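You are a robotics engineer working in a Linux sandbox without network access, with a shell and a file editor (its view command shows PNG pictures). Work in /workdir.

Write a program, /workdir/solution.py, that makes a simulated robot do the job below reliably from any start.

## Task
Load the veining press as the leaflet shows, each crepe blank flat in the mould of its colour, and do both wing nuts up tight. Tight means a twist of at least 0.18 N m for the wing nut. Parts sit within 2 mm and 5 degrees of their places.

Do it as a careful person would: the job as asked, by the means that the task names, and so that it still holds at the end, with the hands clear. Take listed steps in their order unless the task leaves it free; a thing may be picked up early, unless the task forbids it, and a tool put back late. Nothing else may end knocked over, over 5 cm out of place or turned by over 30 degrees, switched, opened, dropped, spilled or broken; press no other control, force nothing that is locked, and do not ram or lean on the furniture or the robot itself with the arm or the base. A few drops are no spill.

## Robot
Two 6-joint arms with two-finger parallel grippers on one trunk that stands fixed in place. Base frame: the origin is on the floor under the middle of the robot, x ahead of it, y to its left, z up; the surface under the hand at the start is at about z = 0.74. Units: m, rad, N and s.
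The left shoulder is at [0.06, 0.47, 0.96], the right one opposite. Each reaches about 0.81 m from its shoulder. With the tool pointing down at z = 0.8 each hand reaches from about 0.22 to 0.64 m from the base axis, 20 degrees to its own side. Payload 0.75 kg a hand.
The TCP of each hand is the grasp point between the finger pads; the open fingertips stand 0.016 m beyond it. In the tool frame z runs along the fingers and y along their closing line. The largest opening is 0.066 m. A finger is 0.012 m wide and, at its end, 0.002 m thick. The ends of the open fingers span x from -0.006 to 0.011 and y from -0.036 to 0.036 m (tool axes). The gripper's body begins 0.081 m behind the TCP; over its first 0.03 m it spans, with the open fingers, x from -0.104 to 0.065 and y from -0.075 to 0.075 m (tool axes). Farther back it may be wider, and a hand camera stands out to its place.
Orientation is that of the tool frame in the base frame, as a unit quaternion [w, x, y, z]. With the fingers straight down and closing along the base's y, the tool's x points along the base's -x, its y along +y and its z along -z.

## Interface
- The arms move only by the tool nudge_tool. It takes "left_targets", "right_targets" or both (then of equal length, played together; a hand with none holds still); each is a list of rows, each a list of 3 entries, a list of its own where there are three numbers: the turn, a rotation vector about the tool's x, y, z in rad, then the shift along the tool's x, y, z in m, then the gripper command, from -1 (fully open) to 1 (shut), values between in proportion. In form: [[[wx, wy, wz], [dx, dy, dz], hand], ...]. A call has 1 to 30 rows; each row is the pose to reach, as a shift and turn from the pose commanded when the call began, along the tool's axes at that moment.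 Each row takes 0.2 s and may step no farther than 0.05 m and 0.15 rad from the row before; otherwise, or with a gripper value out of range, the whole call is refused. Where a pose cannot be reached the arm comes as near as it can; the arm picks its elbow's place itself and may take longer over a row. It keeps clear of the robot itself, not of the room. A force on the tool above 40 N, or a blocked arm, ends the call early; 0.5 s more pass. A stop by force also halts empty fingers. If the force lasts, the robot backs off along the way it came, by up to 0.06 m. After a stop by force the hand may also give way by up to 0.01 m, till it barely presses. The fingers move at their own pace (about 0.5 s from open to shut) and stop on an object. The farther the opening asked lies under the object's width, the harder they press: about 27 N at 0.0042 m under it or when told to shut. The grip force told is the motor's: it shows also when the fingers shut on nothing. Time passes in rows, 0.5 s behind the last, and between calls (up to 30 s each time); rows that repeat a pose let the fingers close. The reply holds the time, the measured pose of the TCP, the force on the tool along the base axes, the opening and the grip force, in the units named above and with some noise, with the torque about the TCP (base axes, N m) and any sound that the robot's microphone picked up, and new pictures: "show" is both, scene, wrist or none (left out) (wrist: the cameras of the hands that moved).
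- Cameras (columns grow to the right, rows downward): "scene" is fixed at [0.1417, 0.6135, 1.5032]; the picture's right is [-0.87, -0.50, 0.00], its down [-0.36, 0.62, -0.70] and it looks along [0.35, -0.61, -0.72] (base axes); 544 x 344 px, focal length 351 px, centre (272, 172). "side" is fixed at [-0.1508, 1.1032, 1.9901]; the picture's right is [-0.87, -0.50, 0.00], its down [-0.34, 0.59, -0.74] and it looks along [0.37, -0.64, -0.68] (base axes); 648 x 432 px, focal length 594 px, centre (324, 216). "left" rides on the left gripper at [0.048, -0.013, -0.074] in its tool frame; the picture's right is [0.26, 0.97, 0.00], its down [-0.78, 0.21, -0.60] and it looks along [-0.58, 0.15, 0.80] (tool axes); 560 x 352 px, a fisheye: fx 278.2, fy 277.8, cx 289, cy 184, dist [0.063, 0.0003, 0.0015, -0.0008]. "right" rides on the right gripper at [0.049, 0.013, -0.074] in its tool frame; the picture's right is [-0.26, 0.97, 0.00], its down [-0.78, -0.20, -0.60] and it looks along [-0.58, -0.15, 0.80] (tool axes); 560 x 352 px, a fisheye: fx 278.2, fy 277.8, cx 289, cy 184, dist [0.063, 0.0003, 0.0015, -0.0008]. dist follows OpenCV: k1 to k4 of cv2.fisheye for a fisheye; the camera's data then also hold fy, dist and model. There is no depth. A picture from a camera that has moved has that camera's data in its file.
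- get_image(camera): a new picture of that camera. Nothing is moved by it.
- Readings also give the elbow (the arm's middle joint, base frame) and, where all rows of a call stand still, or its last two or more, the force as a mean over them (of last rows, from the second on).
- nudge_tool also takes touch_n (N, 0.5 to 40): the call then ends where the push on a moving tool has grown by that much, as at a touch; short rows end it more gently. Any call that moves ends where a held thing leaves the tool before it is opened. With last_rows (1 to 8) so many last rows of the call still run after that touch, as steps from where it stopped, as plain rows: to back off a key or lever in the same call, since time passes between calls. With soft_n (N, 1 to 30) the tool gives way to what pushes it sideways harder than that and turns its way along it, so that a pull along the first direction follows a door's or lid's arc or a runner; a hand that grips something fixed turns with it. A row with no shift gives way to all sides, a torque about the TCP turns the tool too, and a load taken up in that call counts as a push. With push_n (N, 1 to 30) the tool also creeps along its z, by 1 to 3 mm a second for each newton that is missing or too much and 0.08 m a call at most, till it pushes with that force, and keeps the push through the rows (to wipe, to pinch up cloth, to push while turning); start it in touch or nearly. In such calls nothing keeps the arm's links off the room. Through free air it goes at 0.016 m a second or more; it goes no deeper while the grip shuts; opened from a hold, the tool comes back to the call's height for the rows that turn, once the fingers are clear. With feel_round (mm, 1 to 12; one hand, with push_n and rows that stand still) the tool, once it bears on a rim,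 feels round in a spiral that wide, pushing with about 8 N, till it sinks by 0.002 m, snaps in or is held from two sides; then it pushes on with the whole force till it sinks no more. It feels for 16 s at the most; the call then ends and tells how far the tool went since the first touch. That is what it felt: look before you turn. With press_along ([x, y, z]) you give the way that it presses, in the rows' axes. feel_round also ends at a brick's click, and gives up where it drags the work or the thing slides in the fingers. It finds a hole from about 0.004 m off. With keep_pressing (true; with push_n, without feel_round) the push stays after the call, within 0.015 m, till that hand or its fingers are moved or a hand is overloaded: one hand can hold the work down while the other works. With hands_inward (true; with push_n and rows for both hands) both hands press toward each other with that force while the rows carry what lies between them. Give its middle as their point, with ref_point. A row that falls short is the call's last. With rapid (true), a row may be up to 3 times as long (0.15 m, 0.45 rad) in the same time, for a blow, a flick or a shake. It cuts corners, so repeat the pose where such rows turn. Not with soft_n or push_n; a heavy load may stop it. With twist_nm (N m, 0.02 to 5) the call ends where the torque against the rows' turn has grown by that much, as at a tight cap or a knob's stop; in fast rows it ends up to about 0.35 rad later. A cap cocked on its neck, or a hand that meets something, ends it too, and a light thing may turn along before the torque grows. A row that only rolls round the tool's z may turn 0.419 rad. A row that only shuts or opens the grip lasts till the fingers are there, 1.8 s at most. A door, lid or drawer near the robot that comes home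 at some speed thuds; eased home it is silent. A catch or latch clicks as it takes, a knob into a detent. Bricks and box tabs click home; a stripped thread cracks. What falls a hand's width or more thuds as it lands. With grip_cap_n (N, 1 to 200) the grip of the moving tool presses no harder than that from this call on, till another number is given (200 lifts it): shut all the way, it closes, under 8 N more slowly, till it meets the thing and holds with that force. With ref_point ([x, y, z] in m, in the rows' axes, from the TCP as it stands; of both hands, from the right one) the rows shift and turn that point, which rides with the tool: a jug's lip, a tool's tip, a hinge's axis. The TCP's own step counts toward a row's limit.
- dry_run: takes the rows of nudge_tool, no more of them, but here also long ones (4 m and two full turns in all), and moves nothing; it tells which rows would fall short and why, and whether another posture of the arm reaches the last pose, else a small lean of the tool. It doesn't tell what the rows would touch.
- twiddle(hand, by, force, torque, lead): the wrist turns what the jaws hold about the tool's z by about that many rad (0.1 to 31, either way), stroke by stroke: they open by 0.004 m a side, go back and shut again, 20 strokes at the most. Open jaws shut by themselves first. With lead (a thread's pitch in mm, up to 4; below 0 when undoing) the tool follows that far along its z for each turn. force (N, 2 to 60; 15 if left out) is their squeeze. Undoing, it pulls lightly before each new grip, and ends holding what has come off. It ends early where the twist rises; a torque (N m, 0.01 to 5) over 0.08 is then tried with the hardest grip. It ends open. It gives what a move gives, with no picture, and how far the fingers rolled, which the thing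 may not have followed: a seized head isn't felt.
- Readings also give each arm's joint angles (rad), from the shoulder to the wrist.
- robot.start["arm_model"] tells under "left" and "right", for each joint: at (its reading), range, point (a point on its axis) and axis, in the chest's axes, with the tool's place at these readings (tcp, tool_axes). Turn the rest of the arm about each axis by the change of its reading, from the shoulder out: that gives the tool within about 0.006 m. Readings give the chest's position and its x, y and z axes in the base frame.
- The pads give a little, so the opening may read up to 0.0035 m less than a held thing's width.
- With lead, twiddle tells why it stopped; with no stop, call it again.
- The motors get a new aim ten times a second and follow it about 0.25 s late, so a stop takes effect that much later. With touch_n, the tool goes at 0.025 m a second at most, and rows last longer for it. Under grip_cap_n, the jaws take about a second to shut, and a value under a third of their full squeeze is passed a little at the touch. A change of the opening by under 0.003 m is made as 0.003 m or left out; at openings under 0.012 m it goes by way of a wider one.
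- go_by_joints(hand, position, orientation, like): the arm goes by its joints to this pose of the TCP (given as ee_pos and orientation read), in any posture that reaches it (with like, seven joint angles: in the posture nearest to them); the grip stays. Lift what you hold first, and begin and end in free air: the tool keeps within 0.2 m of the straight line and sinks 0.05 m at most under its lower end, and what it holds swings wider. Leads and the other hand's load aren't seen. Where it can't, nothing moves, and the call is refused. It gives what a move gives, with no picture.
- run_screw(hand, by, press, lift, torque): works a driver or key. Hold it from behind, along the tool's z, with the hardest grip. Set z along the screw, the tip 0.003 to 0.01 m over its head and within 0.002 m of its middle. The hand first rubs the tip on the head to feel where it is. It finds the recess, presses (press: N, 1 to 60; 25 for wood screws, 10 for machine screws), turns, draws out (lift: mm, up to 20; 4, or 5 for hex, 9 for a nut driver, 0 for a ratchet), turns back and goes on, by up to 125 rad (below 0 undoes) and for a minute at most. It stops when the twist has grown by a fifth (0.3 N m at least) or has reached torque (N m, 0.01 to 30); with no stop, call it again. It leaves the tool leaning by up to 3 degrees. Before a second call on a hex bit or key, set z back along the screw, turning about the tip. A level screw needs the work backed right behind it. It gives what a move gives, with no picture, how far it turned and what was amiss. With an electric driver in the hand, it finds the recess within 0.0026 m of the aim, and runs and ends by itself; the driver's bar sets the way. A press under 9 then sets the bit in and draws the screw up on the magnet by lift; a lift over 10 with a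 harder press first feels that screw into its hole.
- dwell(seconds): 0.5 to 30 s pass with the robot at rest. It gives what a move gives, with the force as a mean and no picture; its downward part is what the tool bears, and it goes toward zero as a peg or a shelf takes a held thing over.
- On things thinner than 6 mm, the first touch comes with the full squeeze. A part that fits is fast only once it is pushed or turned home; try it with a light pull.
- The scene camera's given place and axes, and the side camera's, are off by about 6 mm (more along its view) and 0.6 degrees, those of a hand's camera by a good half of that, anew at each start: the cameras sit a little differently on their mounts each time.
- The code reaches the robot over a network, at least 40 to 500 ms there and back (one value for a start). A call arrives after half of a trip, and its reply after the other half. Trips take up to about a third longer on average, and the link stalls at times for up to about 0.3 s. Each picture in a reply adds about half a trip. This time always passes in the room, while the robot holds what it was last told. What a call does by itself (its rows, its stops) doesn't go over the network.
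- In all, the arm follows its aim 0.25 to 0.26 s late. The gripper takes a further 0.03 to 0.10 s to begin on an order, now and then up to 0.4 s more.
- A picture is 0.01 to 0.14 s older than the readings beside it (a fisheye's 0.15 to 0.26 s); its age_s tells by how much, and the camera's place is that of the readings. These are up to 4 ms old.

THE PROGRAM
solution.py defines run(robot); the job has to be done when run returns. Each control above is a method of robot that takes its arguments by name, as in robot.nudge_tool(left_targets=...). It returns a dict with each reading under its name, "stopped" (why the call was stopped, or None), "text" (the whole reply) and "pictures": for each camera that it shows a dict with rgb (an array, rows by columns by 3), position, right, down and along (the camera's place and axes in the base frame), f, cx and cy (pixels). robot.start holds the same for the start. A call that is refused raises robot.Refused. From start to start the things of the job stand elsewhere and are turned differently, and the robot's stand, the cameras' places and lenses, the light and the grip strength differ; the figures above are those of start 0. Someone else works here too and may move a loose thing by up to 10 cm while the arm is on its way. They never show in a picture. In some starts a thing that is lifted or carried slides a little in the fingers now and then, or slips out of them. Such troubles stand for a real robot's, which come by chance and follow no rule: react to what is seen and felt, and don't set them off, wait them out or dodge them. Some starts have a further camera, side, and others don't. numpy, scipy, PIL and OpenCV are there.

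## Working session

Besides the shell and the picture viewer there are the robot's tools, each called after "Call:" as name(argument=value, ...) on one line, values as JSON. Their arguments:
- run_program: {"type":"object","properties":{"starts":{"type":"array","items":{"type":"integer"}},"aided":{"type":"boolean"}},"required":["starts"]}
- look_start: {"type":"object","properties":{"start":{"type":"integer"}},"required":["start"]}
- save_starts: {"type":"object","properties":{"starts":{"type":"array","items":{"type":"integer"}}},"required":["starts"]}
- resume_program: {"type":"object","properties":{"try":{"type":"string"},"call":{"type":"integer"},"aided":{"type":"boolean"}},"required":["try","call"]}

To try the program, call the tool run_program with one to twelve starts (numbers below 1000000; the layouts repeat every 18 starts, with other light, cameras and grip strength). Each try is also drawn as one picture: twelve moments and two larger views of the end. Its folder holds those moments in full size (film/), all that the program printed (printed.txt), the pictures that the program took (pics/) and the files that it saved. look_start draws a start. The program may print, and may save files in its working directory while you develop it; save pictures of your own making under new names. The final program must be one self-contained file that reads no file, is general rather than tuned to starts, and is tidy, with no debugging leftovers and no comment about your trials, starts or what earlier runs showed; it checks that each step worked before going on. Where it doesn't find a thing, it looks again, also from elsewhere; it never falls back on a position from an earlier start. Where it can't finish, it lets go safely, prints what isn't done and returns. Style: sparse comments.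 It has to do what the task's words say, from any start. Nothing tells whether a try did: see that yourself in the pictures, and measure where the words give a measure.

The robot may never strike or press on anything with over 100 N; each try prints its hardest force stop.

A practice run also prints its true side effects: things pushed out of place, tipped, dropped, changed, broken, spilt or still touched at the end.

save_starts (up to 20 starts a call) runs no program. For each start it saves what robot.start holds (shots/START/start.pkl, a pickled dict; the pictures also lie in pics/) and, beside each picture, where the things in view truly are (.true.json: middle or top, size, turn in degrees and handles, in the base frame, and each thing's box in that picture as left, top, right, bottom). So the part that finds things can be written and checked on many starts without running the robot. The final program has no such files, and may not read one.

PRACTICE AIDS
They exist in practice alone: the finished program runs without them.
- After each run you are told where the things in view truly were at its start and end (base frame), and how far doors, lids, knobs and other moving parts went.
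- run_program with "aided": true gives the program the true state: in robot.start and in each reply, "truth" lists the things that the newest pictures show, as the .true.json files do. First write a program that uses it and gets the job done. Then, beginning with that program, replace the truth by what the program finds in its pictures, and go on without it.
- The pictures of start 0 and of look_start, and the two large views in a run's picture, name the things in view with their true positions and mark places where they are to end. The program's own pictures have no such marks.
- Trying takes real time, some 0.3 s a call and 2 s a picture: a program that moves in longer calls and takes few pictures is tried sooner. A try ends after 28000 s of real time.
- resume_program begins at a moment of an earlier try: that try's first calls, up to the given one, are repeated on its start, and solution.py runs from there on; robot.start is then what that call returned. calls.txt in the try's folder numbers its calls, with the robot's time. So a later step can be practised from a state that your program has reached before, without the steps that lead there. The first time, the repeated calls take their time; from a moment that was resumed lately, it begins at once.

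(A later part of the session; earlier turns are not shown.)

```bash
cd /workdir; sed -n 292,335p src/p3_vision.py; cat src/p5_bench.py
```

```text
        tipping = 0.01 if shape in NUTS else 1
        spread = IN_HAND * [1, 1, 0.01, tipping, tipping, 1]
        pose, matched, _ = fit(shape, view.hand() @ seat, [view], spread, (10, 6, 3, 2, 1.5), axes)
        best = matched + 0.15, pose
    spins = (0, 0.3, -0.3, 0.6, -0.6) if shape in NUTS and seat[2, 2] < -0.7 else (0,)
    slides = itertools.product((0, 0.003, 0.007), (0, 0.004, -0.004), (0, 1, -1, 2, -2, 4, -4), spins)
    for down, along, tip, spin in sorted(slides, key=lambda s: abs(np.array(s)) @ [1, 1, 0.002, 0.01])[:100]:
        if best[0] > (0.78 if shape in NUTS else 0.87):
            break
        guess = shifted(turned(seat @ flat(0, 0, 0, spin), tip * 0.004 / shape.length * Y, middle), (along, 0, down))
        pose, matched, seen = fit(shape, view.hand() @ guess, [view], IN_HAND, (6, 3, 2, 1.5), axes)
        if matched > best[0] and seen > 0.25 and (shape.colour in SHINY or coloured(shape, pose, view) > 0.5):
            best = matched, pose
    return best[1] if best[0] > 0.6 else None


def candidates(shape, view, near, radius, count=3):
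    """Level poses within a radius of a point where the view shows a patch of the shape's size and colour."""
    cell = shape.length / 60 + 0.0004
    rim_width = max(0.008, 3 * cell)
    half = int((np.hypot(shape.length, shape.width) / 2 + rim_width) / cell) + 1
    steps = np.arange(-int(radius / cell) - half, int(radius / cell) + half + 1) * cell
    grid = np.dstack([*np.meshgrid(near[0] + steps, near[1] + steps), np.full((len(steps),) * 2, near[2])])
    pixels = view.project(grid + shape.height / 2 * Z)
    votes = (2 * sample(view.likeness(shape.colour), pixels) - 1) * (sample(view.clear, pixels) > 0.99)
    scores, yaws = [], np.arange(0, shape.period + 1e-6, np.pi / 40)
    for yaw in yaws:
        inside = np.zeros((2 * half + 1,) * 2, np.uint8)
        corners = shape.outline @ turn(yaw * Z)[:2, :2].T / cell + half
        cv2.fillPoly(inside, [np.round(16 * corners).astype(np.int32)], 1, shift=4)
        around = (cv2.distanceTransform(1 - inside, cv2.DIST_L2, 3) <= rim_width / cell) - inside
        kernel = inside / inside.sum() - 0.6 * around / around.sum()
        scores.append(cv2.filter2D(votes.astype(np.float32), -1, kernel.astype(np.float32), borderType=cv2.BORDER_CONSTANT))
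    best, which = np.max(scores, 0), np.argmax(scores, 0)
    best[(np.linalg.norm(grid - near, axis=2) > radius) | (best < cv2.dilate(best, np.ones((9, 9), np.uint8)))] = -1
    poses = []
    for _ in range(count):
        spot = np.unravel_index(np.argmax(best), best.shape)
        if best[spot] < 0.5:
            break
        poses.append(flat(*grid[spot], yaws[which[spot]]))
        best[np.linalg.norm(grid - grid[spot], axis=2) < 0.6 * shape.width] = -1
    return poses

# ---------------------------------------------------------------- getting about

def hand_points(opening):
    """Points on the outside of the hand, in the tool frame."""
    points = [(x, side * (opening / 2 + y), FINGERTIP - back)
              for back in np.r_[0:0.03:0.005, 0.03:0.1:0.012] for side in (1, -1)
              for x in np.linspace(-0.006 - 0.1 * back, 0.006 + 0.2 * back, 3) for y in (0, 0.002 + 0.41 * back)]
    body = np.mgrid[-0.104:0.065:13j, -0.075:0.075:11j, -0.081:-0.081:1j].reshape(3, -1).T
    sides = [rim(rectangle(0.169, 0.15) - [0.0195, 0], z, 0.025)[:, :3] for z in (-0.11, -0.14)]
    camera = [(0.048 + 0.78 * up, y, -0.074 + 0.6 * up) for up in (-0.016, 0, 0.016) for y in np.linspace(-0.03, 0.03, 7)]
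    return np.vstack([points, body, camera, *sides])


def block(pose, length, width, height):
    return inverse(pose), np.array([length / 2, width / 2, height])


def block_of(shape, pose):
    level = flat(*pose[:3, 3], yaw_of(pose))
    points = apply(inverse(level) @ pose, shape.hull)
    low, high = points.min(0), points.max(0)
    return block(level @ frame((low + high) * [0.5, 0.5, 0]), *(high - low)[:2], high[2])


FIXTURES = ([block(flat(0, 0, TABLE, 0), 0.37, 2.0, 0.105)] + [block(flat(0.06, y, TABLE, 0), 0.2, 0.2, 0.3) for y in (0.47, -0.47)]
            + [block(flat(0.5, y, TABLE, 0), 1.0, 0.2, 1.0) for y in (0.78, -0.78)])
CLUTTER = [block(flat(0.6, y, TABLE, 0), 0.36, 0.3, 0.09) for y in (0.62, -0.62)]
RACK_SIDE, BOARD_SIDE, MIDDLE = np.array([[0.53, 0.3, TABLE + 0.026], [0.58, -0.28, TABLE], [0.55, 0.0, TABLE]])
LEAFLET_FOOT, LEAFLET_NORMAL = np.array([0.74, 0, TABLE]), unit(np.array([-0.81, 0, 0.58]))


def distances(points, blocks):
    """For each point, how far it is from the nearest block; less than zero inside one."""
    frames, sizes = map(np.array, zip(*blocks))
    local = points @ frames[:, :3, :3].transpose(0, 2, 1) + frames[:, None, :3, 3]
    local[..., :2] = abs(local[..., :2])
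    beyond = local - sizes[:, None]
    return (np.linalg.norm(np.maximum(beyond, 0), axis=2) + np.minimum(beyond.max(2), 0)).min(0)


def clearance(points, blocks):
    """The least distance from some blocks, the leaflet and the table."""
    return min((points[:, 2] - TABLE).min(), ((points - LEAFLET_FOOT) @ LEAFLET_NORMAL).min(), distances(points, blocks).min())


class Bench:
    """The two arms and what is known about the things on the table."""

    def __init__(self, robot):
        self.arms = self.left, self.right = Arm(robot, "left"), Arm(robot, "right")
        self.parked = set()
        self.press = self.board = self.rack = None
        self.loose = {}
        self.stack, self.top, self.bare, self.washered = BASE, None, [0, 1], []
        self.random = np.random.default_rng(0)

    def blocks(self, without=None):
        blocks = list(FIXTURES)
        if self.press is not None and without is not PRESS:
            blocks += [block(self.press, 0.2, 0.09, BASE), block(self.press, 0.176, 0.052, self.stack)]
            blocks += [block(self.press @ frame(stud), *((0.012, 0.012, STUD_HEIGHT) if k in self.bare else (0.04, 0.04, 0.109)))
                       for k, stud in enumerate(STUDS)]
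        if self.board is not None and without is not BOARD:
            blocks.append(block(self.board, BOARD.length, BOARD.width, BOARD.height))
            blocks += [block(self.board @ frame((x, y, 0)), *size) for x, y, *size in BOARD_FITTINGS]
        if self.rack is not None:
            blocks += [block(self.rack @ frame((x, y, 0)), *size) for x, y, *size in RACK_PARTS]
        return blocks + [block_of(shape, pose) for shape, pose in self.loose.items() if shape is not without]

    def floors(self, point):
        """The heights of the surfaces about under a point."""
        under = [(into, size) for into, size in self.blocks() if np.all(abs(apply(into, point)[:2]) < size[:2] + 0.015)]
        return {TABLE} | {round(size[2] - into[2, 3], 4) for into, size in under if size[:2].min() > 0.022}

    def outside(self, arm):
        points = hand_points(max(arm.opening, arm.width))
        return points if arm.held is None else np.vstack([points, apply(arm.held[1], arm.held[0].hull)])

    def other(self, arm):
        return self.left if arm is self.right else self.right

    def take_turn(self, arm):
        """Gets the other arm out of the way."""
        if self.other(arm) not in self.parked:
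            self.park(self.other(arm))
        self.parked.discard(arm)

    def park(self, arm):
        self.move(arm, frame((0.33, 0.41 * arm.sign, 1.0), pointing(0)))
        self.parked.add(arm)

    def travel(self, arm, pose):
        self.take_turn(arm)
        self.move(arm, pose)

    def move(self, arm, pose):
        """Goes to a pose, no higher over things than needed."""
        points, blocks, start = self.outside(arm), self.blocks(), arm.target
        margin = min(0.02, *(clearance(apply(end, points), blocks) - 0.002 for end in (start, pose)))
        for height in min(start[2, 3], pose[2, 3]) + np.arange(0, 0.26, 0.02):
            first, second = (self.raised(arm, end, height) for end in (start, pose))
            across = list(np.linspace(arm.joints(first), arm.joints(second), 25))
            if all(clearance(apply(arm.placed(q), points), blocks) > margin for q in across):
                break
        if not arm.run_through(arm.between(start, first) + across + arm.between(second, pose)):
            arm.resync()
            raise Trouble(f"the {arm.side} arm was stopped on its way")

    @staticmethod
    def raised(arm, pose, height):
        pose = shifted(pose, max(height - pose[2, 3], 0) * Z)
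        wrist = pose[:3, 3] - HAND * pose[:3, 2] - apply(arm.mount(arm.errors), arm.shoulder)
        spare = np.sqrt(max(STRETCH ** 2 - wrist[2] ** 2, 0)) / np.hypot(*wrist[:2])
        return shifted(pose, min(spare - 1, 0) * wrist * [1, 1, 0])

    # ------------------------------------------------------------ looking

    def viewpoints(self, arm, points, ranges, lean=0.3, count=60):
        """Random poses from which the hand camera has the points in sight, the best first."""
        if arm.view is None:
            self.snap(arm)
        middle, blocks, outside = points.mean(0), CLUTTER + self.blocks(), self.outside(arm)
        radial = np.arctan2(*(middle - arm.shoulder)[1::-1])
        camera, found = arm.seat @ twist(arm.errors[CAMERA]), []
        for _ in range(40 * count):
            yaw, pitch, slope, ahead, aside = self.random.uniform(-1, 1, 5)
            axes = pointing(radial + 2.2 * yaw, lean * pitch, lean * slope)
            wide = 0.25 if arm.held is None else 0.9
            sight = unit(np.array([-0.35 - 0.35 * ahead, wide * aside + 0.08 * arm.sign, 1]))
            pose = frame(middle - axes @ (camera[:3, 3] + self.random.uniform(*ranges) * sight), axes)
            if not arm.reaches(pose, 0.04):
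                continue
            share = np.mean(sample(arm.view.clear, arm.view.pixels(apply(inverse(pose @ camera), points))) > 0.99)
            hand = apply(pose, outside)
            if share > 0.6 and hand[:, 2].min() > TABLE + 0.055 and clearance(hand, blocks) > 0.02:
                lines = points[::len(points) // 12 + 1] + np.arange(0.008, 0.05, 0.008)[:, None, None] * -(axes @ sight)
                hidden = (distances(lines.reshape(-1, 3), blocks[:len(blocks) - len(self.loose)]) < 0).reshape(len(lines), -1).any(0)
                found.append((share - hidden.mean(), pose))
                if len(found) == count:
                    break
        return sorted(found, key=lambda item: -item[0])

    def peer(self, arm, pose):
        self.travel(arm, pose)
        return self.snap(arm)

    @staticmethod
    def snap(arm, closely=False):
        """Takes a picture, and from it how a held thing sits in the fingers."""
        view = arm.look()
        if arm.held is not None:
            shape, seat = arm.held
            pose = held_pose(shape, view, seat) if arm.opening > arm.pinched - 0.004 else None
            if pose is not None:
                arm.held = shape, inverse(view.hand()) @ pose
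            elif closely or arm.opening < arm.pinched - 0.004:
                raise Trouble(f"the {shape.name} is not in the fingers as it was")
            for part in shape.lumps:
                view.paint(apply(view.hand() @ arm.held[1], part), 0)
        return view

    def views_of(self, arm, points, ranges, count=2):
        """Pictures of some points from different sides, with little travel."""
        middle, views = points.mean(0), []
        for lean in (0.3, 0.6, 0.9):
            options = self.viewpoints(arm, points, ranges, lean)
            if len(options) > 15:
                break
        if not options:
            raise NotFound(f"the {arm.side} camera can't get a view")
        for _ in range(count):
            def merit(option):
                share, pose = option
                sight = unit((pose @ arm.seat)[:3, 3] - middle)
                apart_by = min([np.linalg.norm(sight - unit(v.place()[:3, 3] - middle)) for v in views] + [0.7])
                return 2 * share + 1.5 * apart_by + 0.5 * sight[2] - 0.1 * abs(arm.joints(pose) - arm.goal).max()
            views.append(self.peer(arm, max(options, key=merit)[1]))
        return views

    def close_views(self, arm, shape, pose, count=2):
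        size = max(shape.length, shape.width)
        return self.views_of(arm, apply(pose, shape.rims[::5, :3]), (0.12 + 0.3 * size, 0.15 + 0.6 * size), count)

    def nut_views(self, arm, middle):
        return self.views_of(arm, middle + np.c_[circle(0.02, count=11), np.full(11, -0.004)], (0.12, 0.17), 3)

    def measure(self, arm, shape, pose, spread=FREE):
        """The pose of a thing, from near by; None if it isn't about there."""
        if shape not in NUTS:
            return pose_in(shape, self.close_views(arm, shape, pose), pose, spread)
        middle = apply(pose, NUT.middle)
        views = self.nut_views(arm, middle)
        spots = [spot for spot in brass_spots(views, middle[2]) if np.linalg.norm(spot - middle) < 0.035]
        for spot in sorted(spots, key=lambda spot: np.linalg.norm(spot - middle)) or [middle]:
            pose = nut_pose(views, spot, self.floors(spot))
            if pose is not None:
                return pose
        return None

    def survey(self, arm, near):
        """Yields pictures of a place, then of all the table that the arm can see."""
        spots = [near[:2], near[:2]] + [(x, y * arm.sign) for x, y in ((0.55, 0.3), (0.58, 0.05), (0.35, 0.0), (0.33, 0.3), (0.55, 0.48))] * 2
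        for x, y in spots:
            patch = np.c_[circle(0.1, count=12) + [x, y], np.full(12, BOARD_TOP)]
            with contextlib.suppress(NotFound):
                yield from self.views_of(arm, patch, (0.27, 0.36), 1)

    def sightings(self, shape, view, height, spread):
        """Yields rough poses of what may be a thing in a picture from farther off."""
        heights = [height]
        if spread is FREE:
            heights = [TABLE + 0.009] + [z for z in (height, TABLE + self.stack) if z > TABLE + 0.021]
        x, y, _ = apply(view.place(), (0, -0.05, 0.27))
        for z in heights:
            if shape in NUTS:
                poses = [frame(spot - NUT.middle) for spot in brass_spots([view], z + NUT.middle[2])]
            else:
                poses = detect(shape, view, np.array([x, y, z]), 0.25, spread)
            yield from (pose for pose in poses if z != TABLE + self.stack or apart(pose, self.press)[0] < 0.13)

    def mistaken(self, shape, pose, reach=0.015):
        """Whether a pose is off the work area, or that of the thing's twin."""
        others = [p for s, p in self.loose.items() if s.name == shape.name and s is not shape]
        if self.press is not None:
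            taken = self.washered if shape in WASHERS else [k for k in (0, 1) if k not in self.bare] if shape in NUTS else []
            others += [self.press @ frame(STUDS[k] + self.stack * Z) for k in taken]
        x, y, _ = pose[:3, 3]
        return not (0.17 < x < 0.76 and abs(y) < 0.6) or any(apart(pose, other)[0] < reach for other in others)

    def find(self, arm, shape, last, spread=FREE):
        """Looks for a thing about its last pose, then farther and farther away, and measures it."""
        tried = []
        for view in self.survey(arm, last[:3, 3]):
            for guess in self.sightings(shape, view, last[2, 3], spread):
                if not self.mistaken(shape, guess, 0.025) and sum(apart(guess, other)[0] < 0.02 for other in tried) < 2:
                    tried.append(guess)
                    with contextlib.suppress(NotFound):
                        pose = self.measure(arm, shape, like(guess, last, shape), spread)
                        if pose is not None and not self.mistaken(shape, pose):
                            return pose
        raise NotFound(f"the {shape.name} was not found")

    def locate(self, arm, shape):
        """Measures a loose thing. If it isn't where it was, this arm looks for it, then the other one."""
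        last = self.loose.get(shape, frame(RACK_SIDE if arm is self.left else BOARD_SIDE))
        for seeker in (arm, self.other(arm))[:1 + bool(self.rack is not None)]:
            with contextlib.suppress(NotFound):
                pose = self.measure(seeker, shape, last) if shape in self.loose else None
                if pose is None or self.mistaken(shape, pose):
                    pose = self.find(seeker, shape, last)
                self.loose[shape] = pose
                return pose
        raise NotFound(f"the {shape.name} was not found")

    def calibrate(self, arm, shapes, near, count=11):
        """Views things that lie level at a known height from many postures. Returns their poses."""
        for view in self.survey(arm, near):
            things = [(shape, flat(*poses[0][:2, 3], near[2], yaw_of(poses[0]))) for shape in shapes
                      for poses in [detect(shape, view, near, 0.25, FREE)] if poses]
            if len(things) < len(shapes):
                continue
            points = np.vstack([apply(pose, shape.rims[::7, :3]) for shape, pose in things])
            size = np.linalg.norm(points - points.mean(0), axis=1).max()
            options = [pose for _, pose in self.viewpoints(arm, points, (0.08 + size, 0.19 + size), 0.5, 120)[:80]]
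            joints = np.array([arm.joints(pose) for pose in options]) * [1, 1, 1, 1, 1, 0.5]
            chosen = [0]
            while len(chosen) < count:
                chosen.append(np.argmax(np.linalg.norm(joints[:, None] - joints[chosen], axis=2).min(1)))
            views = [self.peer(arm, options[k]) for k in sorted(chosen, key=lambda k: joints[k, 5])]
            poses = calibrate(arm, views, things)
            if poses is not None:
                return poses
        raise Trouble(f"the {arm.side} camera could not be calibrated")
```

```bash
cd /workdir; cat src/p6_handling.py
```

```text
# ---------------------------------------------------------------- handling

WORK_SPOT = (0.31, -0.025)
SPARE_SPOTS = [(x, y) for y in (0.36, 0.29, 0.43, 0.22) for x in (0.3, 0.34, 0.27)]
OVER_STUDS = TABLE + STUD_HEIGHT + 0.03
BOARD_SWAY = 0.146


def grasp_seat(yaw, pitch, slope, tip):
    """A thing's pose in the tool frame when the point between the fingertips is at tip, in the thing's frame."""
    axes = pointing(yaw, pitch, slope)
    return inverse(frame(np.asarray(tip) - FINGERTIP * axes[:, 2], axes))


def backed(pose, distance):
    return shifted(pose, -distance * pose[:3, 2])


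def fingertips(opening):
    return np.array([(x, y * (opening / 2 + 0.001), FINGERTIP) for x in (-0.006, 0.006) for y in (1, -1)])


def on(shape, pose, other):
    """Whether something lies over a shape's top."""
    x, y, z = apply(inverse(pose), other[:3, 3])
    return abs(x) < shape.length / 2 and abs(y) < shape.width / 2 and z > shape.height - 0.004


class Handling(Bench):
    """Finding the press and moving things."""

    board_home = None

    def locate_top(self, arm):
        """Places the press by its uppermost part."""
        top, height = (self.top, self.stack - PLATE) if self.top else (PRESS, 0)
        rough = shifted(self.press, height * Z)
        found = self.measure(arm, top, rough, LEVEL)
        if found is None:
            found = self.find(arm, top, rough, LEVEL)
        self.press = like(shifted(found, -height * Z), self.press, PRESS)

    def locate_press(self, arm):
        """Measures the bare studs from near by, after a search if they aren't where they were."""
        studs = Studs(self.stack, STUDS[self.bare], len(self.washered) == 2)
        spread = LEVEL if len(self.bare) == 2 else LEVEL * [1, 1, 1, 1, 1, 1e-4]
        for attempt in range(4):
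            if attempt:
                self.locate_top(arm)
            points = apply(self.press, studs.edges(np.ones(3))[::4, :3])
            views = self.views_of(arm, points, (0.12, 0.2))
            shifts = [(0, 0)] + [*circle(0.007, count=6), *circle(0.015, count=12)]
            fits = [fit(studs, self.press @ frame((x, y, 0)), views, spread, (10, 6, 4, 2, 1.5)) for x, y in shifts]
            pose, matched, seen = max(fits, key=lambda result: result[1] * (result[2] > 0.6))
            if matched > 0.6 and seen > 0.6:
                self.press = pose
                return
        raise Trouble("the studs were not found")

    def strain(self, press):
        """How far a place of the press is from being in easy reach of both arms."""
        studs = np.linalg.norm((apply(press, STUDS) - self.right.shoulder)[:, :2], axis=1).max()
        return max(studs - 0.55, np.linalg.norm((press[:3, 3] - self.left.shoulder)[:2]) - 0.56)

    def plan_drag(self):
        """The arm, its grip on a stud and the press's way to a place near the robot, with the most room."""
        blocks, plans = self.blocks(PRESS), []
        hand = hand_points(0.03)
        for _ in range(2500):
            arm, stud = (self.left, self.right)[self.random.integers(2)], STUDS[self.random.choice(self.bare)]
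            skew, pitch, swing, dx, dy = self.random.uniform(-1, 1, 5) * [0.5, 1.0, 0.8, 0.015, 0.02]
            middle = apply(self.press, stud + max(STUD_HEIGHT - 0.025, self.stack + 0.022) * Z)
            grasp = frame(middle, pointing(np.arctan2(*(middle - arm.shoulder)[1::-1]) + skew, abs(pitch)))
            end = flat(WORK_SPOT[0] + dx, WORK_SPOT[1] + dy, TABLE, yaw_of(self.press) + swing)
            way = [blend(self.press, end, part) for part in np.linspace(0, 1, 9)]
            grasps = [pose @ inverse(self.press) @ grasp for pose in way]
            if all(arm.reaches(pose, 0.03) for pose in [shifted(grasp, 0.04 * Z), shifted(grasps[-1], 0.04 * Z)] + grasps):
                room = np.minimum([clearance(apply(pose, PRESS.hull) * [1, 1, 0] + (TABLE + 0.015) * Z, blocks) for pose in way], 0.02)
                cost = 0.5 * abs(pitch) + 0.3 * abs(swing) + 0.3 * abs(skew) + 40 * self.strain(end) - 100 * np.mean(room) - 100 * min(room)
                if all(clearance(apply(pose, hand), blocks) > 0.01 for pose in grasps):
                    plans.append((cost, (arm, inverse(self.press) @ grasp, end)))
        if not plans:
            raise Trouble("the press can't be reached")
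        return cheapest_first(plans)[0]

    def drag(self, arm, way, opening):
        """Pinches a post at the first of some poses and takes it through the others. Returns the motion made."""
        arm.grip(opening)
        self.travel(arm, self.raised(arm, way[0], way[0][2, 3] + 0.045))
        arm.line(way[0])
        arm.settle(way[0], 0.002)
        arm.grip(0)
        start = arm.pose
        if arm.opening > 0.003:
            arm.run_through([arm.joints(pose) for pose in way], 0.008)
            arm.settle(way[-1], 0.004, tries=2)
        motion = arm.pose @ inverse(start)
        arm.grip(opening)
        arm.line(self.raised(arm, arm.pose, arm.pose[2, 3] + 0.045))
        arm.grip(WIDEST)
        return motion

    def drag_press(self, allowed=0.025):
        """Slides the press by a stud, unless both arms reach it with ease."""
        for _ in range(4):
            if self.strain(self.press) < allowed or not self.bare:
                return
            arm, grasp, end = self.plan_drag()
            planned = self.press
            self.locate_press(arm)
            if apart(planned, self.press)[0] < 0.012:
                way = [blend(self.press, end, part) @ grasp for part in np.linspace(0, 1, 30)]
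                moved = self.drag(arm, way, 0.04) @ self.press
                self.press = flat(*moved[:2, 3], TABLE, yaw_of(moved))
                self.locate_top(arm)
        if self.strain(self.press) > 0.03:
            raise Trouble("the press would not come near")

    def locate_board(self):
        """Measures the blank board; what lies on it is taken to have gone along."""
        before, pose = self.board, self.measure(self.right, BOARD, self.board, LEVEL)
        if pose is None:
            pose = self.find(self.right, BOARD, before, LEVEL)
        self.carry_along(like(pose, before, BOARD))

    def carry_along(self, board):
        for shape, pose in self.loose.items():
            if on(BOARD, self.board, pose):
                self.loose[shape] = board @ inverse(self.board) @ pose
        self.board = board

    def drag_board(self, shift):
        """Slides the blank board by an empty peg, rather by the one that leaves it turned as it was at first."""
        arm, hand, options = self.right, hand_points(0.024), []
        for peg, yaw, pitch in itertools.product(PEGS, np.arange(-1.5, 1.6, 0.25), (0, 0.2, 0.4, 0.6)):
            swing = np.cross(self.board[:3, :3] @ peg, shift)[2] / BOARD_SWAY ** 2
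            askew = abs(yaw_of(inverse(self.board_home) @ self.board) + swing)
            grasp = backed(frame(apply(self.board, peg), pointing(yaw, pitch)), FINGERTIP - 0.003 * pitch)
            room = clearance(apply(grasp, hand) + 0.01 * Z, self.blocks(BOARD))
            if room > 0.002 and all(arm.reaches(pose, 0.03) for pose in (grasp, shifted(grasp, shift))):
                options.append((6 * askew + pitch + 0.1 * abs(yaw) - 100 * min(room, 0.012), grasp))
        if not options:
            raise Trouble("no peg of the blank board is free")
        grasp = cheapest_first(options)[0]
        moved = self.drag(arm, [shifted(grasp, part * shift) for part in np.linspace(0, 1, 15)], 0.024)
        self.carry_along(shifted(self.board, (apply(moved, grasp[:3, 3]) - grasp[:3, 3]) * [1, 1, 0]))
        self.locate_board()

    def feasible(self, arm, grasp, opening, blocks):
        if not all(arm.reaches(pose, 0.03) for pose in (grasp, backed(grasp, 0.035), shifted(grasp, 0.02 * Z))):
            return False
        points = hand_points(opening)
        return (clearance(apply(grasp, points) + 0.003 * Z, blocks) > 0.0005
                and clearance(apply(grasp, points[points[:, 2] < -0.04]), blocks) > 0.008)

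    def choose_seat(self, arm, shape, pose, seats, opening, goals=()):
        """The first of some grips that the arm can take, and with which it reaches one of the goals, if any."""
        hand, blocks = hand_points(opening), self.blocks(shape)
        for seat in seats:
            grasp = pose @ inverse(seat)
            if (all(arm.reaches(p, 0.03) for p in (grasp, backed(grasp, 0.035), shifted(grasp, 0.012 * Z)))
                    and clearance(apply(grasp, hand), blocks) > 0.0005
                    and (not goals or self.placing(arm, shape, seat, goals) is not None)):
                return seat
        return None

    def release_pose(self, shape, seat, goal, floor):
        """The tool's pose that leaves a held thing at its goal, or as near over it as the fingertips can go."""
        grasp = goal @ inverse(seat)
        lowest = apply(grasp, fingertips(shape.width + 0.006))[:, 2].min()
        return shifted(grasp, max(floor + 0.0015 - lowest, 0) * Z)

    def placing(self, arm, shape, seat, goals):
        """The goal for a held thing that is the easiest to reach, from over the studs down."""
        hand, blocks, options = hand_points(shape.width + 0.006), self.blocks(), []
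        for goal in goals:
            low = self.release_pose(shape, seat, goal, TABLE + self.stack)
            high = shifted(goal @ inverse(seat), (TABLE + STUD_HEIGHT + 0.012 - goal[2, 3]) * Z)
            if arm.reaches(low, 0.03) and arm.reaches(high, 0.03) and clearance(apply(low, hand), blocks) > 0:
                options.append((abs(arm.joints(low)[5]), goal))
        return cheapest_first(options)[0] if options else None

    def pick(self, arm, shape, pose, seat, opening, force, width=None):
        """Takes a thing from a measured pose and lifts it."""
        self.take_turn(arm)
        arm.grip(opening)
        self.travel(arm, backed(pose @ inverse(seat), 0.035))
        view = self.snap(arm)
        now = nut_near(view, pose) if shape in NUTS else pose_near(shape, view, pose)
        if now is None:
            raise Trouble(f"the {shape.name} is no longer where it was")
        grasp = now @ inverse(seat)
        arm.line(backed(grasp, 0.008))
        arm.settle(backed(grasp, 0.008), 0.0015)
        arm.line(grasp)
        arm.settle(grasp, 0.0012, tries=4, height=1)
        if clearance(apply(grasp, fingertips(opening)), self.blocks(shape)) < 0.001:
            arm.line(shifted(arm.pose, -0.0025 * Z), 0.003)
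            force = min(force, 8) if shape.height < 0.005 else force
        arm.grip(0, force)
        arm.pinched = width or np.ptp(apply(seat, shape.hull)[:, 1])
        if arm.opening < arm.pinched - 0.004:
            self.release(arm, opening)
            raise Trouble(f"the fingers missed the {shape.name}")
        del self.loose[shape]
        arm.held = shape, inverse(arm.pose) @ now
        arm.line(self.raised(arm, arm.pose, max(arm.pose[2, 3] + 0.03, OVER_STUDS * on(PRESS, self.press, now))))
        self.snap(arm, width is None)

    def plan_shove(self, arm, shape):
        """The arm, its first touch and the shift that bring a thing into the open, toward the arm that needs it."""
        pose, hand, blocks, plans = self.loose[shape], hand_points(0.002), self.blocks(shape), []
        hull = apply(pose, shape.hull)[::len(shape.hull) // 60 + 1]
        walls = [(into, size) for into, size in blocks if size[2] - into[2, 3] > hull[:, 2].min() + 0.004]
        hull[:, 2] = TABLE
        spot = apply(pose, NUT.middle) + HUB_RADIUS * Z if shape in NUTS else apply(pose, shape.height * Z)
        for _ in range(1500):
            pusher, (skew, pitch, way, length) = self.arms[self.random.integers(2)], self.random.uniform(-1, 1, 4)
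            axes = pointing(np.arctan2(*(spot - pusher.shoulder)[1::-1]) + 2 * skew, 0.8 * pitch)
            touch = backed(frame(spot + 0.006 * abs(axes[2, 0]) * Z, axes), FINGERTIP)
            shifts = np.linspace(0, 0.05 + 0.025 * length, 7)[:, None] * heading(np.pi * way)
            if all(pusher.reaches(shifted(touch, shift), 0.03) for shift in (0.03 * Z, -0.006 * Z, shifts[-1], shifts[-1] + 0.03 * Z)):
                room = [distances(hull + shift, walls).min() for shift in shifts]
                jam = max(min(room[0], 0.003) - min(room), 0) + max(0.002 - min(clearance(apply(touch, hand) + shift + 0.003 * Z, blocks) for shift in shifts), 0)
                far = max(abs(np.linalg.norm((spot + shifts[-1] - arm.shoulder)[:2]) - 0.45) - 0.1, 0)
                if jam < 0.003:
                    cost = 10 * jam + 0.6 * far - min(room[-1], 0.035) + 0.02 * abs(pitch) + 0.01 * (pusher is not arm) + 0.05 * length * 0.025
                    plans.append((cost, (pusher, touch, shifts[-1])))
        if not plans:
            raise Trouble(f"the {shape.name} can't be reached as it lies")
        return cheapest_first(plans)[0]

    def shove(self, arm, shape):
        """Slides a thing that can't be gripped as it lies, under the shut fingertips."""
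        pusher, touch, shift = self.plan_shove(arm, shape)
        if pusher is not arm:
            moved = -self.loose[shape][:3, 3] + self.locate(pusher, shape)[:3, 3]
            if np.linalg.norm(moved) > 0.015:
                return
            touch = shifted(touch, moved)
        self.take_turn(pusher)
        pusher.grip(0.002)
        self.travel(pusher, shifted(touch, 0.03 * Z))
        pusher.line(shifted(touch, 0.004 * Z))
        pusher.settle(shifted(touch, 0.004 * Z), 0.0015, tries=3)
        pusher.line(shifted(touch, -0.005 * Z), 0.003)
        pusher.push(4)
        pusher.line(shifted(pusher.pose, shift), 0.005)
        pusher.push(0)
        self.loose[shape] = shifted(self.loose[shape], (pusher.pose - touch)[:3, 3] * [1, 1, 0])
        pusher.line(shifted(pusher.pose, 0.01 * Z), 0.004)
        pusher.line(self.raised(pusher, pusher.target, OVER_STUDS))
        pusher.grip(WIDEST)

    def thread(self, arm, place, sink):
        """Gets a held thing's holes so far over the studs, by light tries. Place is its goal in the press's frame."""
        shape = arm.held[0]
        for attempt in range(9):
            if attempt % 3 == 0:
                self.locate_press(arm)
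                top = shifted(self.press @ place, (STUD_HEIGHT - place[2, 3]) * Z)
                self.travel(arm, shifted(top, 0.012 * Z) @ inverse(arm.held[1]))
                self.snap(arm, True)
            self.hover(arm, shifted(top, min(0.0003 * (attempt // 2), 0.001) * heading(2.4 * attempt) + 0.002 * Z))
            self.note(top, arm)
            arm.line(shifted(arm.pose, (top[2, 3] - sink - (arm.pose @ arm.held[1])[2, 3]) * Z), 0.003)
            self.snap(arm, True)
            self.note(top, arm)
            now = inverse(top) @ arm.pose @ arm.held[1]
            if apply(now, shape.holes)[:, 2].max() < -0.45 * sink and tilt_of(now) < 0.16:
                return
            arm.line(shifted(arm.pose, (sink + 0.008) * Z))
            self.snap(arm, True)
        raise Trouble(f"the {shape.name} would not go over the studs")

    def hover(self, arm, goal, within=0.0004):
        """Brings a held thing to rest at a pose in free air, as exactly as the arm can."""
        pose = goal @ inverse(arm.held[1])
        arm.line(shifted(pose, 0.002 * Z))
        return arm.settle(pose, within, apply(arm.held[1], arm.held[0].holes), 12, 0.3)

    def note(self, top, arm):
        pass

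    def release(self, arm, width):
        arm.grip(width)
        arm.held = None
        arm.line(backed(arm.target, 0.02), 0.01)
        arm.line(self.raised(arm, arm.target, OVER_STUDS))
        arm.grip(WIDEST)

    def spare_spots(self, arm, room, without=None):
        blocks = self.blocks(without)
        spots = np.array([(x, y * arm.sign, TABLE) for x, y in SPARE_SPOTS])
        return spots[distances(spots, blocks) > room]

    def put_aside(self, arm):
        """Lays a held thing on a free part of the table."""
        (shape, seat), blocks, opening = arm.held, self.blocks(), min(arm.pinched + 0.012, WIDEST)
        goals = [flat(*spot, yaw) for spot in self.spare_spots(arm, 0.03) for yaw in np.arange(12) * np.pi / 6]
        options = []
        for goal in goals:
            low, room = self.release_pose(shape, seat, goal, TABLE), distances(apply(goal, shape.hull), blocks).min()
            if room > 0.01 and self.feasible(arm, low, opening, blocks):
                options.append((0.01 * abs(arm.joints(low)[5]) - min(room, 0.04), (goal, low)))
        if not options:
            raise Trouble(f"there is no room to put the {shape.name} down")
        goal, low = cheapest_first(options)[0]
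        self.travel(arm, shifted(low, 0.04 * Z))
        arm.line(low, 0.006)
        self.loose[shape] = goal
        self.release(arm, opening)

    def recover(self, arm):
        """Gets a hand empty and clear of things after something went wrong."""
        if arm.pressing:
            arm.push(0)
        if arm.held is not None and (arm.width > 0 or arm.opening < 0.0008):
            pose = arm.pose @ arm.held[1]
            self.loose[arm.held[0]], arm.held = flat(*pose[:2, 3], TABLE, yaw_of(pose)), None
        if arm.held is None and arm.width == 0:
            arm.grip(min(arm.opening + 0.014, WIDEST))
        arm.run_through(arm.between(arm.pose, self.raised(arm, arm.pose, OVER_STUDS + 0.02)))
        arm.resync()
        if arm.held is not None:
            self.put_aside(arm)
        arm.grip(WIDEST)
```

```bash
cd /workdir; cat src/p7_nuts.py src/p8_job.py
```

```text
# ---------------------------------------------------------------- standing the nuts up and doing them up

# Pairs of points by which a nut can be pinched: across its hub, and the hub's two faces.
HUB, ENDS = np.array([[[0, -HUB_RADIUS, 0.007], [0, HUB_RADIUS, 0.007]], [[0, 0, 0], [0, 0, HUB_HEIGHT]]])


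def nut_grips(pose):
    """Grips for moving a nut as it lies, each with its risk."""
    floor, wings = apply(pose, NUT.hull)[:, 2].min(), pose[:3, 0]
    errors = (0, 0.15, -0.15, 0.3, -0.3, 0.45, -0.45)
    for (pair, depth), side in itertools.product(((HUB, 0.004), (ENDS, 0)), (1, -1)):
        start, end = apply(pose, pair)
        line = side * unit(end - start)
        for skew, slant, pitch in itertools.product(errors[:5], errors, np.arange(-0.7, 0.95, 0.1) if abs(line[2]) < 0.72 else []):
            axes = pointing(np.arctan2(-line[0], line[1]) + skew, pitch, np.arcsin(line[2]) + slant)
            tip = (start + end) / 2 + axes @ [0.004 * (wings @ axes[:, 0]) * (wings @ axes[:, 2]), 0, depth]
            tip -= max(floor + abs(axes[2, :2]) @ [0.006, NUT_GAP / 2] - tip[2], 0) / abs(axes[2, 2]) * axes[:, 2]
            shallow = depth - (tip - (start + end) / 2) @ axes[:, 2]
            risk = 3 * abs(skew) + 2 * abs(slant) + 0.5 * abs(pitch) + abs(wings @ axes[:, 2]) + abs(line[2]) + 200 * shallow
            if shallow < 0.005:
                yield risk, (inverse(backed(frame(tip, axes), FINGERTIP)) @ pose, pair)


def squared(seat, pair):
    """A nut's seat once the pads lie flat on it."""
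    start, end = apply(seat, pair)
    line, middle = unit(end - start) * np.sign((end - start)[1]), (start + end) / 2
    return shifted(turned(seat, np.cross(line, Y), middle), -middle[1] * Y)


HUB_SEATS = [grasp_seat(yaw, 0, 0, (0, 0, 0.003)) for yaw in (0, np.pi)]
NUT_GAP, TURNING_GAP, MOST_LEAN = 0.027, 0.052, 1.1
THREAD_PITCH, WASHER, STROKE_END = 0.00125, 0.003, 2.7
TIGHT, TIGHT_ENOUGH = 0.35, 0.25


class Fastening(Handling):
    """The wing nuts."""

    idle_torque = 0.1

    def setting_down(self, arm, nut, seat, opening):
        """The tool's pose that stands a held nut on the pressure plate, or leaves it so little tipped that it drops upright."""
        blocks, options = self.blocks(nut), []
        lean = np.arccos(-seat[2, 2])
        for extra, x, yaw in itertools.product((0, 0.1, 0.2), (0, 0.012, -0.012), np.arange(32) * np.pi / 16):
            goal = self.press @ flat(x, 0, self.stack, yaw)
            tool, tipped = goal @ inverse(seat), max(lean - MOST_LEAN, 0) + extra
            tool = turned(tool, tipped * unit(np.cross(tool[:3, 2], -Z) + 1e-9), goal[:3, 3])
            lowest = min(apply(tool @ seat, NUT.hull)[:, 2].min(), apply(tool, fingertips(arm.opening))[:, 2].min())
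            tool = shifted(tool, (goal[2, 3] - lowest) * Z)
            if self.feasible(arm, tool, opening, blocks):
                q, body = arm.joints(tool), apply(tool, [p for p in hand_points(opening) if p[2] < -0.02])
                options.append((10 * extra + 20 * abs(x) + 0.2 * abs(q[5]) - min(q[4], 0.9) - 50 * min(clearance(body, blocks), 0.02), tool))
        if not options:
            raise Trouble("a wing nut can't be set down as it is held")
        return cheapest_first(options)[0]

    def put_aside(self, arm):
        """A nut is stood on the pressure plate: only so high up can the hand lean far enough."""
        nut = arm.held[0]
        if nut not in NUTS:
            return super().put_aside(arm)
        self.locate_top(arm)
        opening = arm.opening + 0.008
        tool = self.setting_down(arm, nut, arm.held[1], opening)
        self.travel(arm, shifted(tool, 0.02 * Z))
        arm.line(shifted(tool, 0.005 * Z))
        arm.settle(shifted(tool, 0.005 * Z), 0.0015, tries=3, height=1)
        arm.line(shifted(tool, -0.002 * Z), 0.003)
        self.loose[nut] = flat(*apply(arm.pose, arm.held[1][:3, 3])[:2], TABLE + self.stack, 0)
        self.release(arm, opening)

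    def shift_nut(self, arm, nut):
        pose, blocks = self.loose[nut], self.blocks(nut)
        grips = cheapest_first((risk + self.random.uniform(0, 0.1), grip) for risk, grip in nut_grips(pose))
        seat, pair = next((grip for grip in grips if self.feasible(arm, pose @ inverse(grip[0]), NUT_GAP, blocks)), (None, None))
        if seat is None:
            return self.shove(arm, nut)
        self.pick(arm, nut, pose, seat, NUT_GAP, 12, 0.012)
        if arm.opening < np.linalg.norm(pair[1] - pair[0]):
            arm.held = nut, squared(arm.held[1], pair)
        self.put_aside(arm)

    def stand_nut(self, arm, nut):
        """Gets a nut upright to where it can be taken from straight above. Returns its pose and the grip."""
        for _ in range(6):
            pose = self.locate(arm, nut)
            level = flat(*pose[:3, 3], yaw_of(pose))
            seats = sorted(HUB_SEATS, key=lambda seat: abs(arm.joints(level @ inverse(seat))[5]))
            seat = self.choose_seat(arm, nut, level, seats, NUT_GAP) if tilt_of(pose) < 0.12 else None
            if seat is not None:
                return level, seat
            self.shift_nut(arm, nut)
        raise Trouble("a wing nut would not stand")

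    def start_nut(self, arm, stud):
        """Sets a nut on a stud and gives it its first turn."""
        nut = NUTS[stud]
        self.drag_press()
        self.pick(arm, nut, *self.stand_nut(arm, nut), NUT_GAP, 200)
        places = [flat(*STUDS[stud, :2], self.stack + WASHER, yaw) for yaw in np.arange(0, 2 * np.pi, 0.1)]
        place = min(places, key=lambda place: abs(arm.joints(self.press @ place @ inverse(arm.held[1]))[5] + 2.6))
        self.thread(arm, place, 0.008)
        if arm.held[1][2, 2] > -np.cos(0.12):
            raise Trouble("a wing nut has tipped in the fingers")
        arm.push(7)
        arm.roll(STROKE_END - arm.goal[5], 0.2)
        arm.push(0)
        self.bare.remove(stud)
        self.release(arm, TURNING_GAP)

    def nut_on_stud(self, arm, stud):
        """The pose of the nut on a stud. If there is none, the stud counts as bare again."""
        for attempt in range(3):
            if attempt:
                self.locate_top(arm)
            rough = self.press @ frame(STUDS[stud] + (self.stack + WASHER + 0.003) * Z)
            pose = upright_nut(self.nut_views(arm, apply(rough, NUT.middle)), rough)
            if pose is not None and -0.006 < pose[2, 3] - rough[2, 3] < 0.012:
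                self.press = shifted(self.press, (pose - rough)[:3, 3] * [1, 1, 0])
                return pose
        self.bare.append(stud)
        self.loose[NUTS[stud]] = flat(*rough[:2, 3], TABLE, 0)
        raise Trouble("a wing nut is not on its stud")

    @staticmethod
    def turning_grasp(arm, pose):
        """The grip on an upright nut's hub that leaves the most room to turn clockwise."""
        grasps = [grasp for seat in HUB_SEATS for grasp in [pose @ inverse(seat)] if arm.reaches(grasp, 0.02)]
        if not grasps:
            raise Trouble("a stud is out of reach")
        return min(grasps, key=lambda grasp: arm.joints(grasp)[5])

    def reach_round(self, arm, pose):
        """Lowers the open fingers about a nut on its stud."""
        grasp = self.turning_grasp(arm, pose)
        self.take_turn(arm)
        arm.grip(TURNING_GAP)
        self.travel(arm, shifted(grasp, 0.03 * Z))
        arm.line(shifted(grasp, 0.001 * Z))

    def take_hold(self, arm, pose, force):
        """Centres the open fingers on the nut between them, grips it and presses. Returns its pose."""
        now = nut_near(self.snap(arm), pose)
        if now is None:
            raise Trouble("a wing nut is not between the fingers")
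        grasp = min((now @ inverse(seat) for seat in HUB_SEATS), key=lambda grasp: apart(grasp, arm.pose)[1])
        arm.settle(grasp, 0.0007, tries=4)
        arm.grip(0)
        if abs(arm.opening - 0.015) > 0.003:
            raise Trouble("the fingers missed the hub of a wing nut")
        arm.push(force)
        self.press = shifted(self.press, (now - pose)[:3, 3] * [1, 1, 0])
        return now

    def run_down(self, arm, pose):
        """Turns a nut stroke by stroke. Returns whether it has met resistance."""
        self.reach_round(arm, pose)
        for _ in range(16):
            pose = self.take_hold(arm, pose, 7)
            angle = STROKE_END - arm.goal[5]
            free = arm.roll(angle, 0.2, twist_nm=0.15)
            if free:
                self.idle_torque = (self.idle_torque + np.clip(arm.torque, 0, 0.2)) / 2
            else:
                arm.aim = arm.q.copy()
            arm.push(0)
            arm.grip(TURNING_GAP)
            if not free:
                break
            pose = pose @ flat(0, 0, -THREAD_PITCH * angle / (2 * np.pi), -angle)
            pose[2, 3] = max(pose[2, 3], TABLE + self.stack + WASHER)
            arm.roll(-np.pi)
        arm.line(shifted(arm.pose, 0.035 * Z))
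        arm.resync()
        arm.grip(WIDEST)
        return not free

    def tighten(self, arm, pose):
        """Turns a seated nut on in small steps. Returns whether it is tight."""
        self.reach_round(arm, pose)
        self.take_hold(arm, pose, 13)
        most = 0
        for _ in range(16):
            arm.roll(0.07)
            most = max(most, arm.torque - self.idle_torque)
            if most > TIGHT:
                break
        arm.push(0)
        self.release(arm, TURNING_GAP)
        return most > TIGHT_ENOUGH

    def do_up(self, arm, stud, seated=False):
        for _ in range(6):
            pose = self.nut_on_stud(arm, stud)
            if not seated or pose[2, 3] > TABLE + self.stack + WASHER + 0.0025:
                seated = self.run_down(arm, pose)
            elif self.tighten(arm, pose):
                return
            else:
                seated = False
        raise Trouble("a wing nut would not go tight")

# ---------------------------------------------------------------- the job

DROP_DRIFT = 0.0009  # a blank lands this much ahead of where the hand camera sees it


def plate_seats():
    return cheapest_first(
        (abs(pitch + 0.05) + 4 * abs(slope) + 12 * abs(shift) + depth, grasp_seat(yaw, pitch, slope, (shift, 0, depth * 0.003)))
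        for yaw in (0, np.pi) for pitch in np.arange(-0.3, 0.31, 0.1) for slope in np.arange(-0.36, 0.37, 0.03)
        for shift in (0, 0.015, -0.015) for depth in (-1, 0, 0.7))


def blank_seats():
    return cheapest_first(
        (abs(pitch) + 3 * abs(skew) + 100 * depth,
         grasp_seat(yaw + skew, pitch, 0, (0.005 * np.sin(pitch) + 0.008 * abs(skew) * np.sign(pitch)) * heading(yaw + skew) + depth * Z))
        for yaw in (0, np.pi) for skew in np.arange(-0.5, 0.51, 0.1) for pitch in np.arange(-0.7, 0.71, 0.05) for depth in (-0.002, 0.0006))


def washer_seats():
    return cheapest_first(
        (abs(pitch) + 0.1 * abs(yaw) + depth / 2, grasp_seat(yaw, pitch, 0, (0, 0, depth * 0.0025)))
        for yaw in np.arange(-3, 3.1, 0.25) for pitch in np.arange(-0.7, 0.71, 0.1) for depth in (-1, 0.4))


def lies_at(shape, pose, place, beside, above, angle):
    off = inverse(place) @ like(pose, place, shape)
    return np.hypot(*off[:2, 3]) < beside and abs(off[2, 3]) < above and np.linalg.norm(rotvec(off)) < angle


class Job(Fastening):
    def survey_right(self):
        """Calibrates the right arm on the blank board and the press, and notes what lies on its side."""
        arm = self.right
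        for each in self.arms:
            each.resync()
        self.peer(arm, frame((0.36, -0.28, 1.0), pointing(0)))
        board, = self.calibrate(arm, [BOARD], BOARD_SIDE)
        self.board = self.board_home = like(board, flat(0, 0, 0, -np.pi / 2), BOARD)
        self.press, = self.calibrate(arm, [PRESS], MIDDLE, 7)
        for shape, spot in zip([LEAF_BLANK, PETAL_BLANK, *WASHERS], STANDS):
            self.loose[shape] = self.board @ frame(spot)

    def note_nuts(self):
        """They are in the way of the next steps. One that isn't seen now is looked for again later."""
        for nut in NUTS:
            with contextlib.suppress(NotFound):
                self.locate(self.right, nut)

    def survey_left(self):
        """Calibrates the left arm on the moulds and the press, and brings it into the right one's frame."""
        arm, moulds = self.left, [PETAL_MOULD, LEAF_MOULD, COVER_MOULD]
        self.locate_top(self.right)
        self.peer(arm, frame((0.36, 0.28, 1.0), pointing(0)))
        poses = self.calibrate(arm, moulds, RACK_SIDE)
        shift = self.press[:3, 3] - self.calibrate(arm, [PRESS], self.press[:3, 3], 7)[0][:3, 3]
        if np.linalg.norm(shift) > 0.025:
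            raise Trouble("the press has been moved")
        arm.errors[MOUNT][:3] += shift
        for group in arm.groups:
            group[0] = shifted(group[0], shift)
        petal, leaf, cover = (shifted(pose, shift) for pose in poses)
        self.loose.update(zip(moulds, (petal, leaf, cover)))
        self.loose[PRESSURE_PLATE] = blend(petal, like(leaf, petal, LEAF_MOULD), 0.5)
        self.rack = flat(*(petal + cover)[:2, 3] / 2, TABLE, yaw_of(leaf))

    def bring_press(self):
        self.drag_press(0.008)
        for arm in (self.left, self.right):
            self.press, = self.calibrate(arm, [PRESS], self.press[:3, 3], 7)

    def bring_board(self):
        for _ in range(3):
            self.locate_board()
            toward = (self.right.shoulder - apply(self.board, STANDS[0])) * [1, 1, 0]
            if np.linalg.norm(toward) < 0.61:
                return
            self.drag_board(unit(toward) * (np.linalg.norm(toward) - 0.585))

    def return_board(self):
        self.locate_board()
        for _ in range(2):
            if apart(self.board, self.board_home)[0] > 0.025:
                self.drag_board(self.board_home[:3, 3] - self.board[:3, 3])

    def fetch(self, arm, shape, seats, opening, force, places):
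        """Picks a measured thing up. Returns the one of its places in the press's frame that it can be brought to."""
        self.drag_press()
        goals = [self.press @ place for place in places]
        for _ in range(5):
            choices = (self.choose_seat(arm, shape, self.loose[shape], seats, opening, aims) for aims in (goals, []))
            seat = next((seat for seat in choices if seat is not None), None)
            if seat is not None:
                break
            self.shove(arm, shape)
            self.locate(arm, shape)
        else:
            raise Trouble(f"the {shape.name} can't be taken as it lies")
        self.pick(arm, shape, self.loose[shape], seat, opening, force)
        goal = self.placing(arm, shape, arm.held[1], goals)
        if goal is None:
            raise Trouble(f"the {shape.name} can't be brought to its place as it is held")
        return inverse(self.press) @ goal

    def slip_on(self, arm, shape, seats, opening, places):
        """Puts a plate or a washer over the studs and sees that it lies on the stack."""
        def seated():
            return lies_at(shape, self.locate(arm, shape), self.press @ places[0], 0.008, 0.0025, 0.15)

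        if not seated():
            place = self.fetch(arm, shape, seats, opening, 200, places)
            self.thread(arm, place, 0.008 if shape.period else 0.007)
            arm.line(self.release_pose(shape, arm.held[1], self.press @ place, TABLE + self.stack), 0.006)
            self.loose[shape] = self.press @ place
            self.release(arm, opening)
            if not seated():
                raise Trouble(f"the {shape.name} does not lie on the stack")
        del self.loose[shape]

    def stack_plate(self, shape):
        self.slip_on(self.left, shape, plate_seats(), WIDEST, [flat(0, 0, self.stack, yaw) for yaw in (0, np.pi)])
        self.stack, self.top = self.stack + PLATE, shape

    def put_washer(self, stud):
        places = [flat(*STUDS[stud, :2], self.stack, yaw) for yaw in np.arange(0, 6.2, 0.3)]
        self.slip_on(self.right, WASHERS[stud], washer_seats(), 0.04, places)
        self.washered.append(stud)

    def in_mould(self, arm, shape):
        """A blank's place in the uppermost mould and its pose there, if any, from the same pictures."""
        rough = self.press @ frame((0, 0, self.stack - PLATE))
        views = self.close_views(arm, self.top, rough, 3)
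        mould = pose_in(self.top, views, rough)
        if mould is None:
            self.locate_top(arm)
            raise Trouble(f"the {self.top.name} is not where it was")
        place = like(shifted(flat(*mould[:3, 3], yaw_of(mould)), (PLATE - POCKET) * Z), self.loose[shape], shape)
        return place, pose_in(shape, views, place)

    def drop_blank(self, arm, shape):
        places = [flat(0, 0, self.stack - POCKET, yaw) for yaw in (0, np.pi)]
        place = self.fetch(arm, shape, blank_seats(), 0.042, 5, places)
        self.locate_top(arm)
        goal = self.press @ place
        goal = shifted(goal, DROP_DRIFT * (goal @ inverse(arm.held[1]))[:3, 0] * [1, 1, 0])
        self.travel(arm, shifted(goal, 0.025 * Z) @ inverse(arm.held[1]))
        for height in (0.006, 0.0):
            self.snap(arm)
            low = shifted(self.release_pose(shape, arm.held[1], goal, TABLE + self.stack), height * Z)
            arm.line(low)
            arm.settle(low, 0.0005 + height / 5, [arm.held[1][:3, 3]], 8, 0.4)
        self.note(goal, arm)
        self.loose[shape] = goal
        self.release(arm, 0.042)

    def slide_blank(self, arm, shape, pose, place):
        """Moves a blank under two fingertips."""
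        level = flat(*pose[:3, 3], yaw_of(pose))
        seats = [grasp_seat(yaw, 0, 0, shape.height * Z) for yaw in (np.pi / 2, -np.pi / 2)]
        seat = min(seats, key=lambda seat: abs(arm.joints(level @ inverse(seat))[5]))
        touch = level @ inverse(seat)
        arm.grip(0.036)
        self.travel(arm, shifted(touch, 0.07 * Z))
        arm.line(shifted(touch, 0.004 * Z))
        arm.settle(shifted(touch, 0.003 * Z), 0.001, tries=3)
        arm.line(touch, 0.003)
        arm.push(4)
        goal = flat(*place[:2, 3], level[2, 3], yaw_of(place)) @ inverse(level) @ arm.pose
        arm.settle(goal, 0.0004, fingertips(0.036)[:2], 6, 0.3)
        arm.push(0)
        arm.line(shifted(arm.pose, 0.005 * Z), 0.003)
        arm.line(self.raised(arm, arm.target, OVER_STUDS))
        arm.grip(WIDEST)

    def lay_blank(self, shape):
        arm, pocket = self.right, self.press @ frame((0, 0, self.stack - POCKET))
        if not lies_at(shape, self.locate(arm, shape), pocket, 0.02, 0.006, 0.5):
            self.drop_blank(arm, shape)
        lead = np.zeros(3)
        for attempt in range(8):
            place, pose = self.in_mould(arm, shape)
            if pose is None or not lies_at(shape, pose, place, 0.02, 0.006, 0.5):
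                break
            if lies_at(shape, pose, place, 0.0011 + 0.00004 * attempt, 0.002, 0.06):
                del self.loose[shape]
                return
            if attempt:
                lead += 0.7 * np.clip(place[:3, 3] - pose[:3, 3], -0.002, 0.002)
            self.slide_blank(arm, shape, pose, shifted(place, lead))
        raise Trouble(f"the {shape.name} does not lie flat in the middle of its mould")

    def put_nut(self, stud):
        if stud in self.bare:
            self.start_nut(self.right, stud)
        self.do_up(self.right, stud)

    def check_nut(self, stud):
        self.do_up(self.right, stud, True)

    def persist(self, step, *things):
        """Does a step, and again with empty hands whenever it goes wrong. Returns whether it is done."""
        for attempt in range(12):
            try:
                if attempt:
                    self.clear_hands()
                step(*things)
                return True
            except Exception as trouble:
                print(f"Trouble: {trouble}")
        return False

    def clear_hands(self):
        for arm in self.arms:
            if arm not in self.parked:
                self.recover(arm)

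    def withdraw(self):
        self.clear_hands()
        for arm in self.arms:
            self.park(arm)


def run(robot):
    job = Job(robot)
    steps = [("survey of the blank board", job.survey_right),
             ("survey of the wing nuts", job.note_nuts),
             ("survey of the moulds", job.survey_left),
             ("press within reach", job.bring_press),
             ("blanks within reach", job.bring_board),
             ("leaf mould", job.stack_plate, LEAF_MOULD),
             ("leaf blank", job.lay_blank, LEAF_BLANK),
             ("petal mould", job.stack_plate, PETAL_MOULD),
             ("petal blank", job.lay_blank, PETAL_BLANK),
             ("cover mould", job.stack_plate, COVER_MOULD),
             ("pressure plate", job.stack_plate, PRESSURE_PLATE),
             ("first washer", job.put_washer, 0),
             ("second washer", job.put_washer, 1),
             ("first wing nut", job.put_nut, 0),
             ("second wing nut", job.put_nut, 1),
             ("check of the first wing nut", job.check_nut, 0),
             ("blank board back in its place", job.return_board)]
    while steps and job.persist(*steps[0][1:]):
        steps.pop(0)
    if not job.persist(job.withdraw):
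        steps.append(("hands clear",))
    print("Not done: " + ", ".join(step[0] for step in steps) if steps else "Done.")
```

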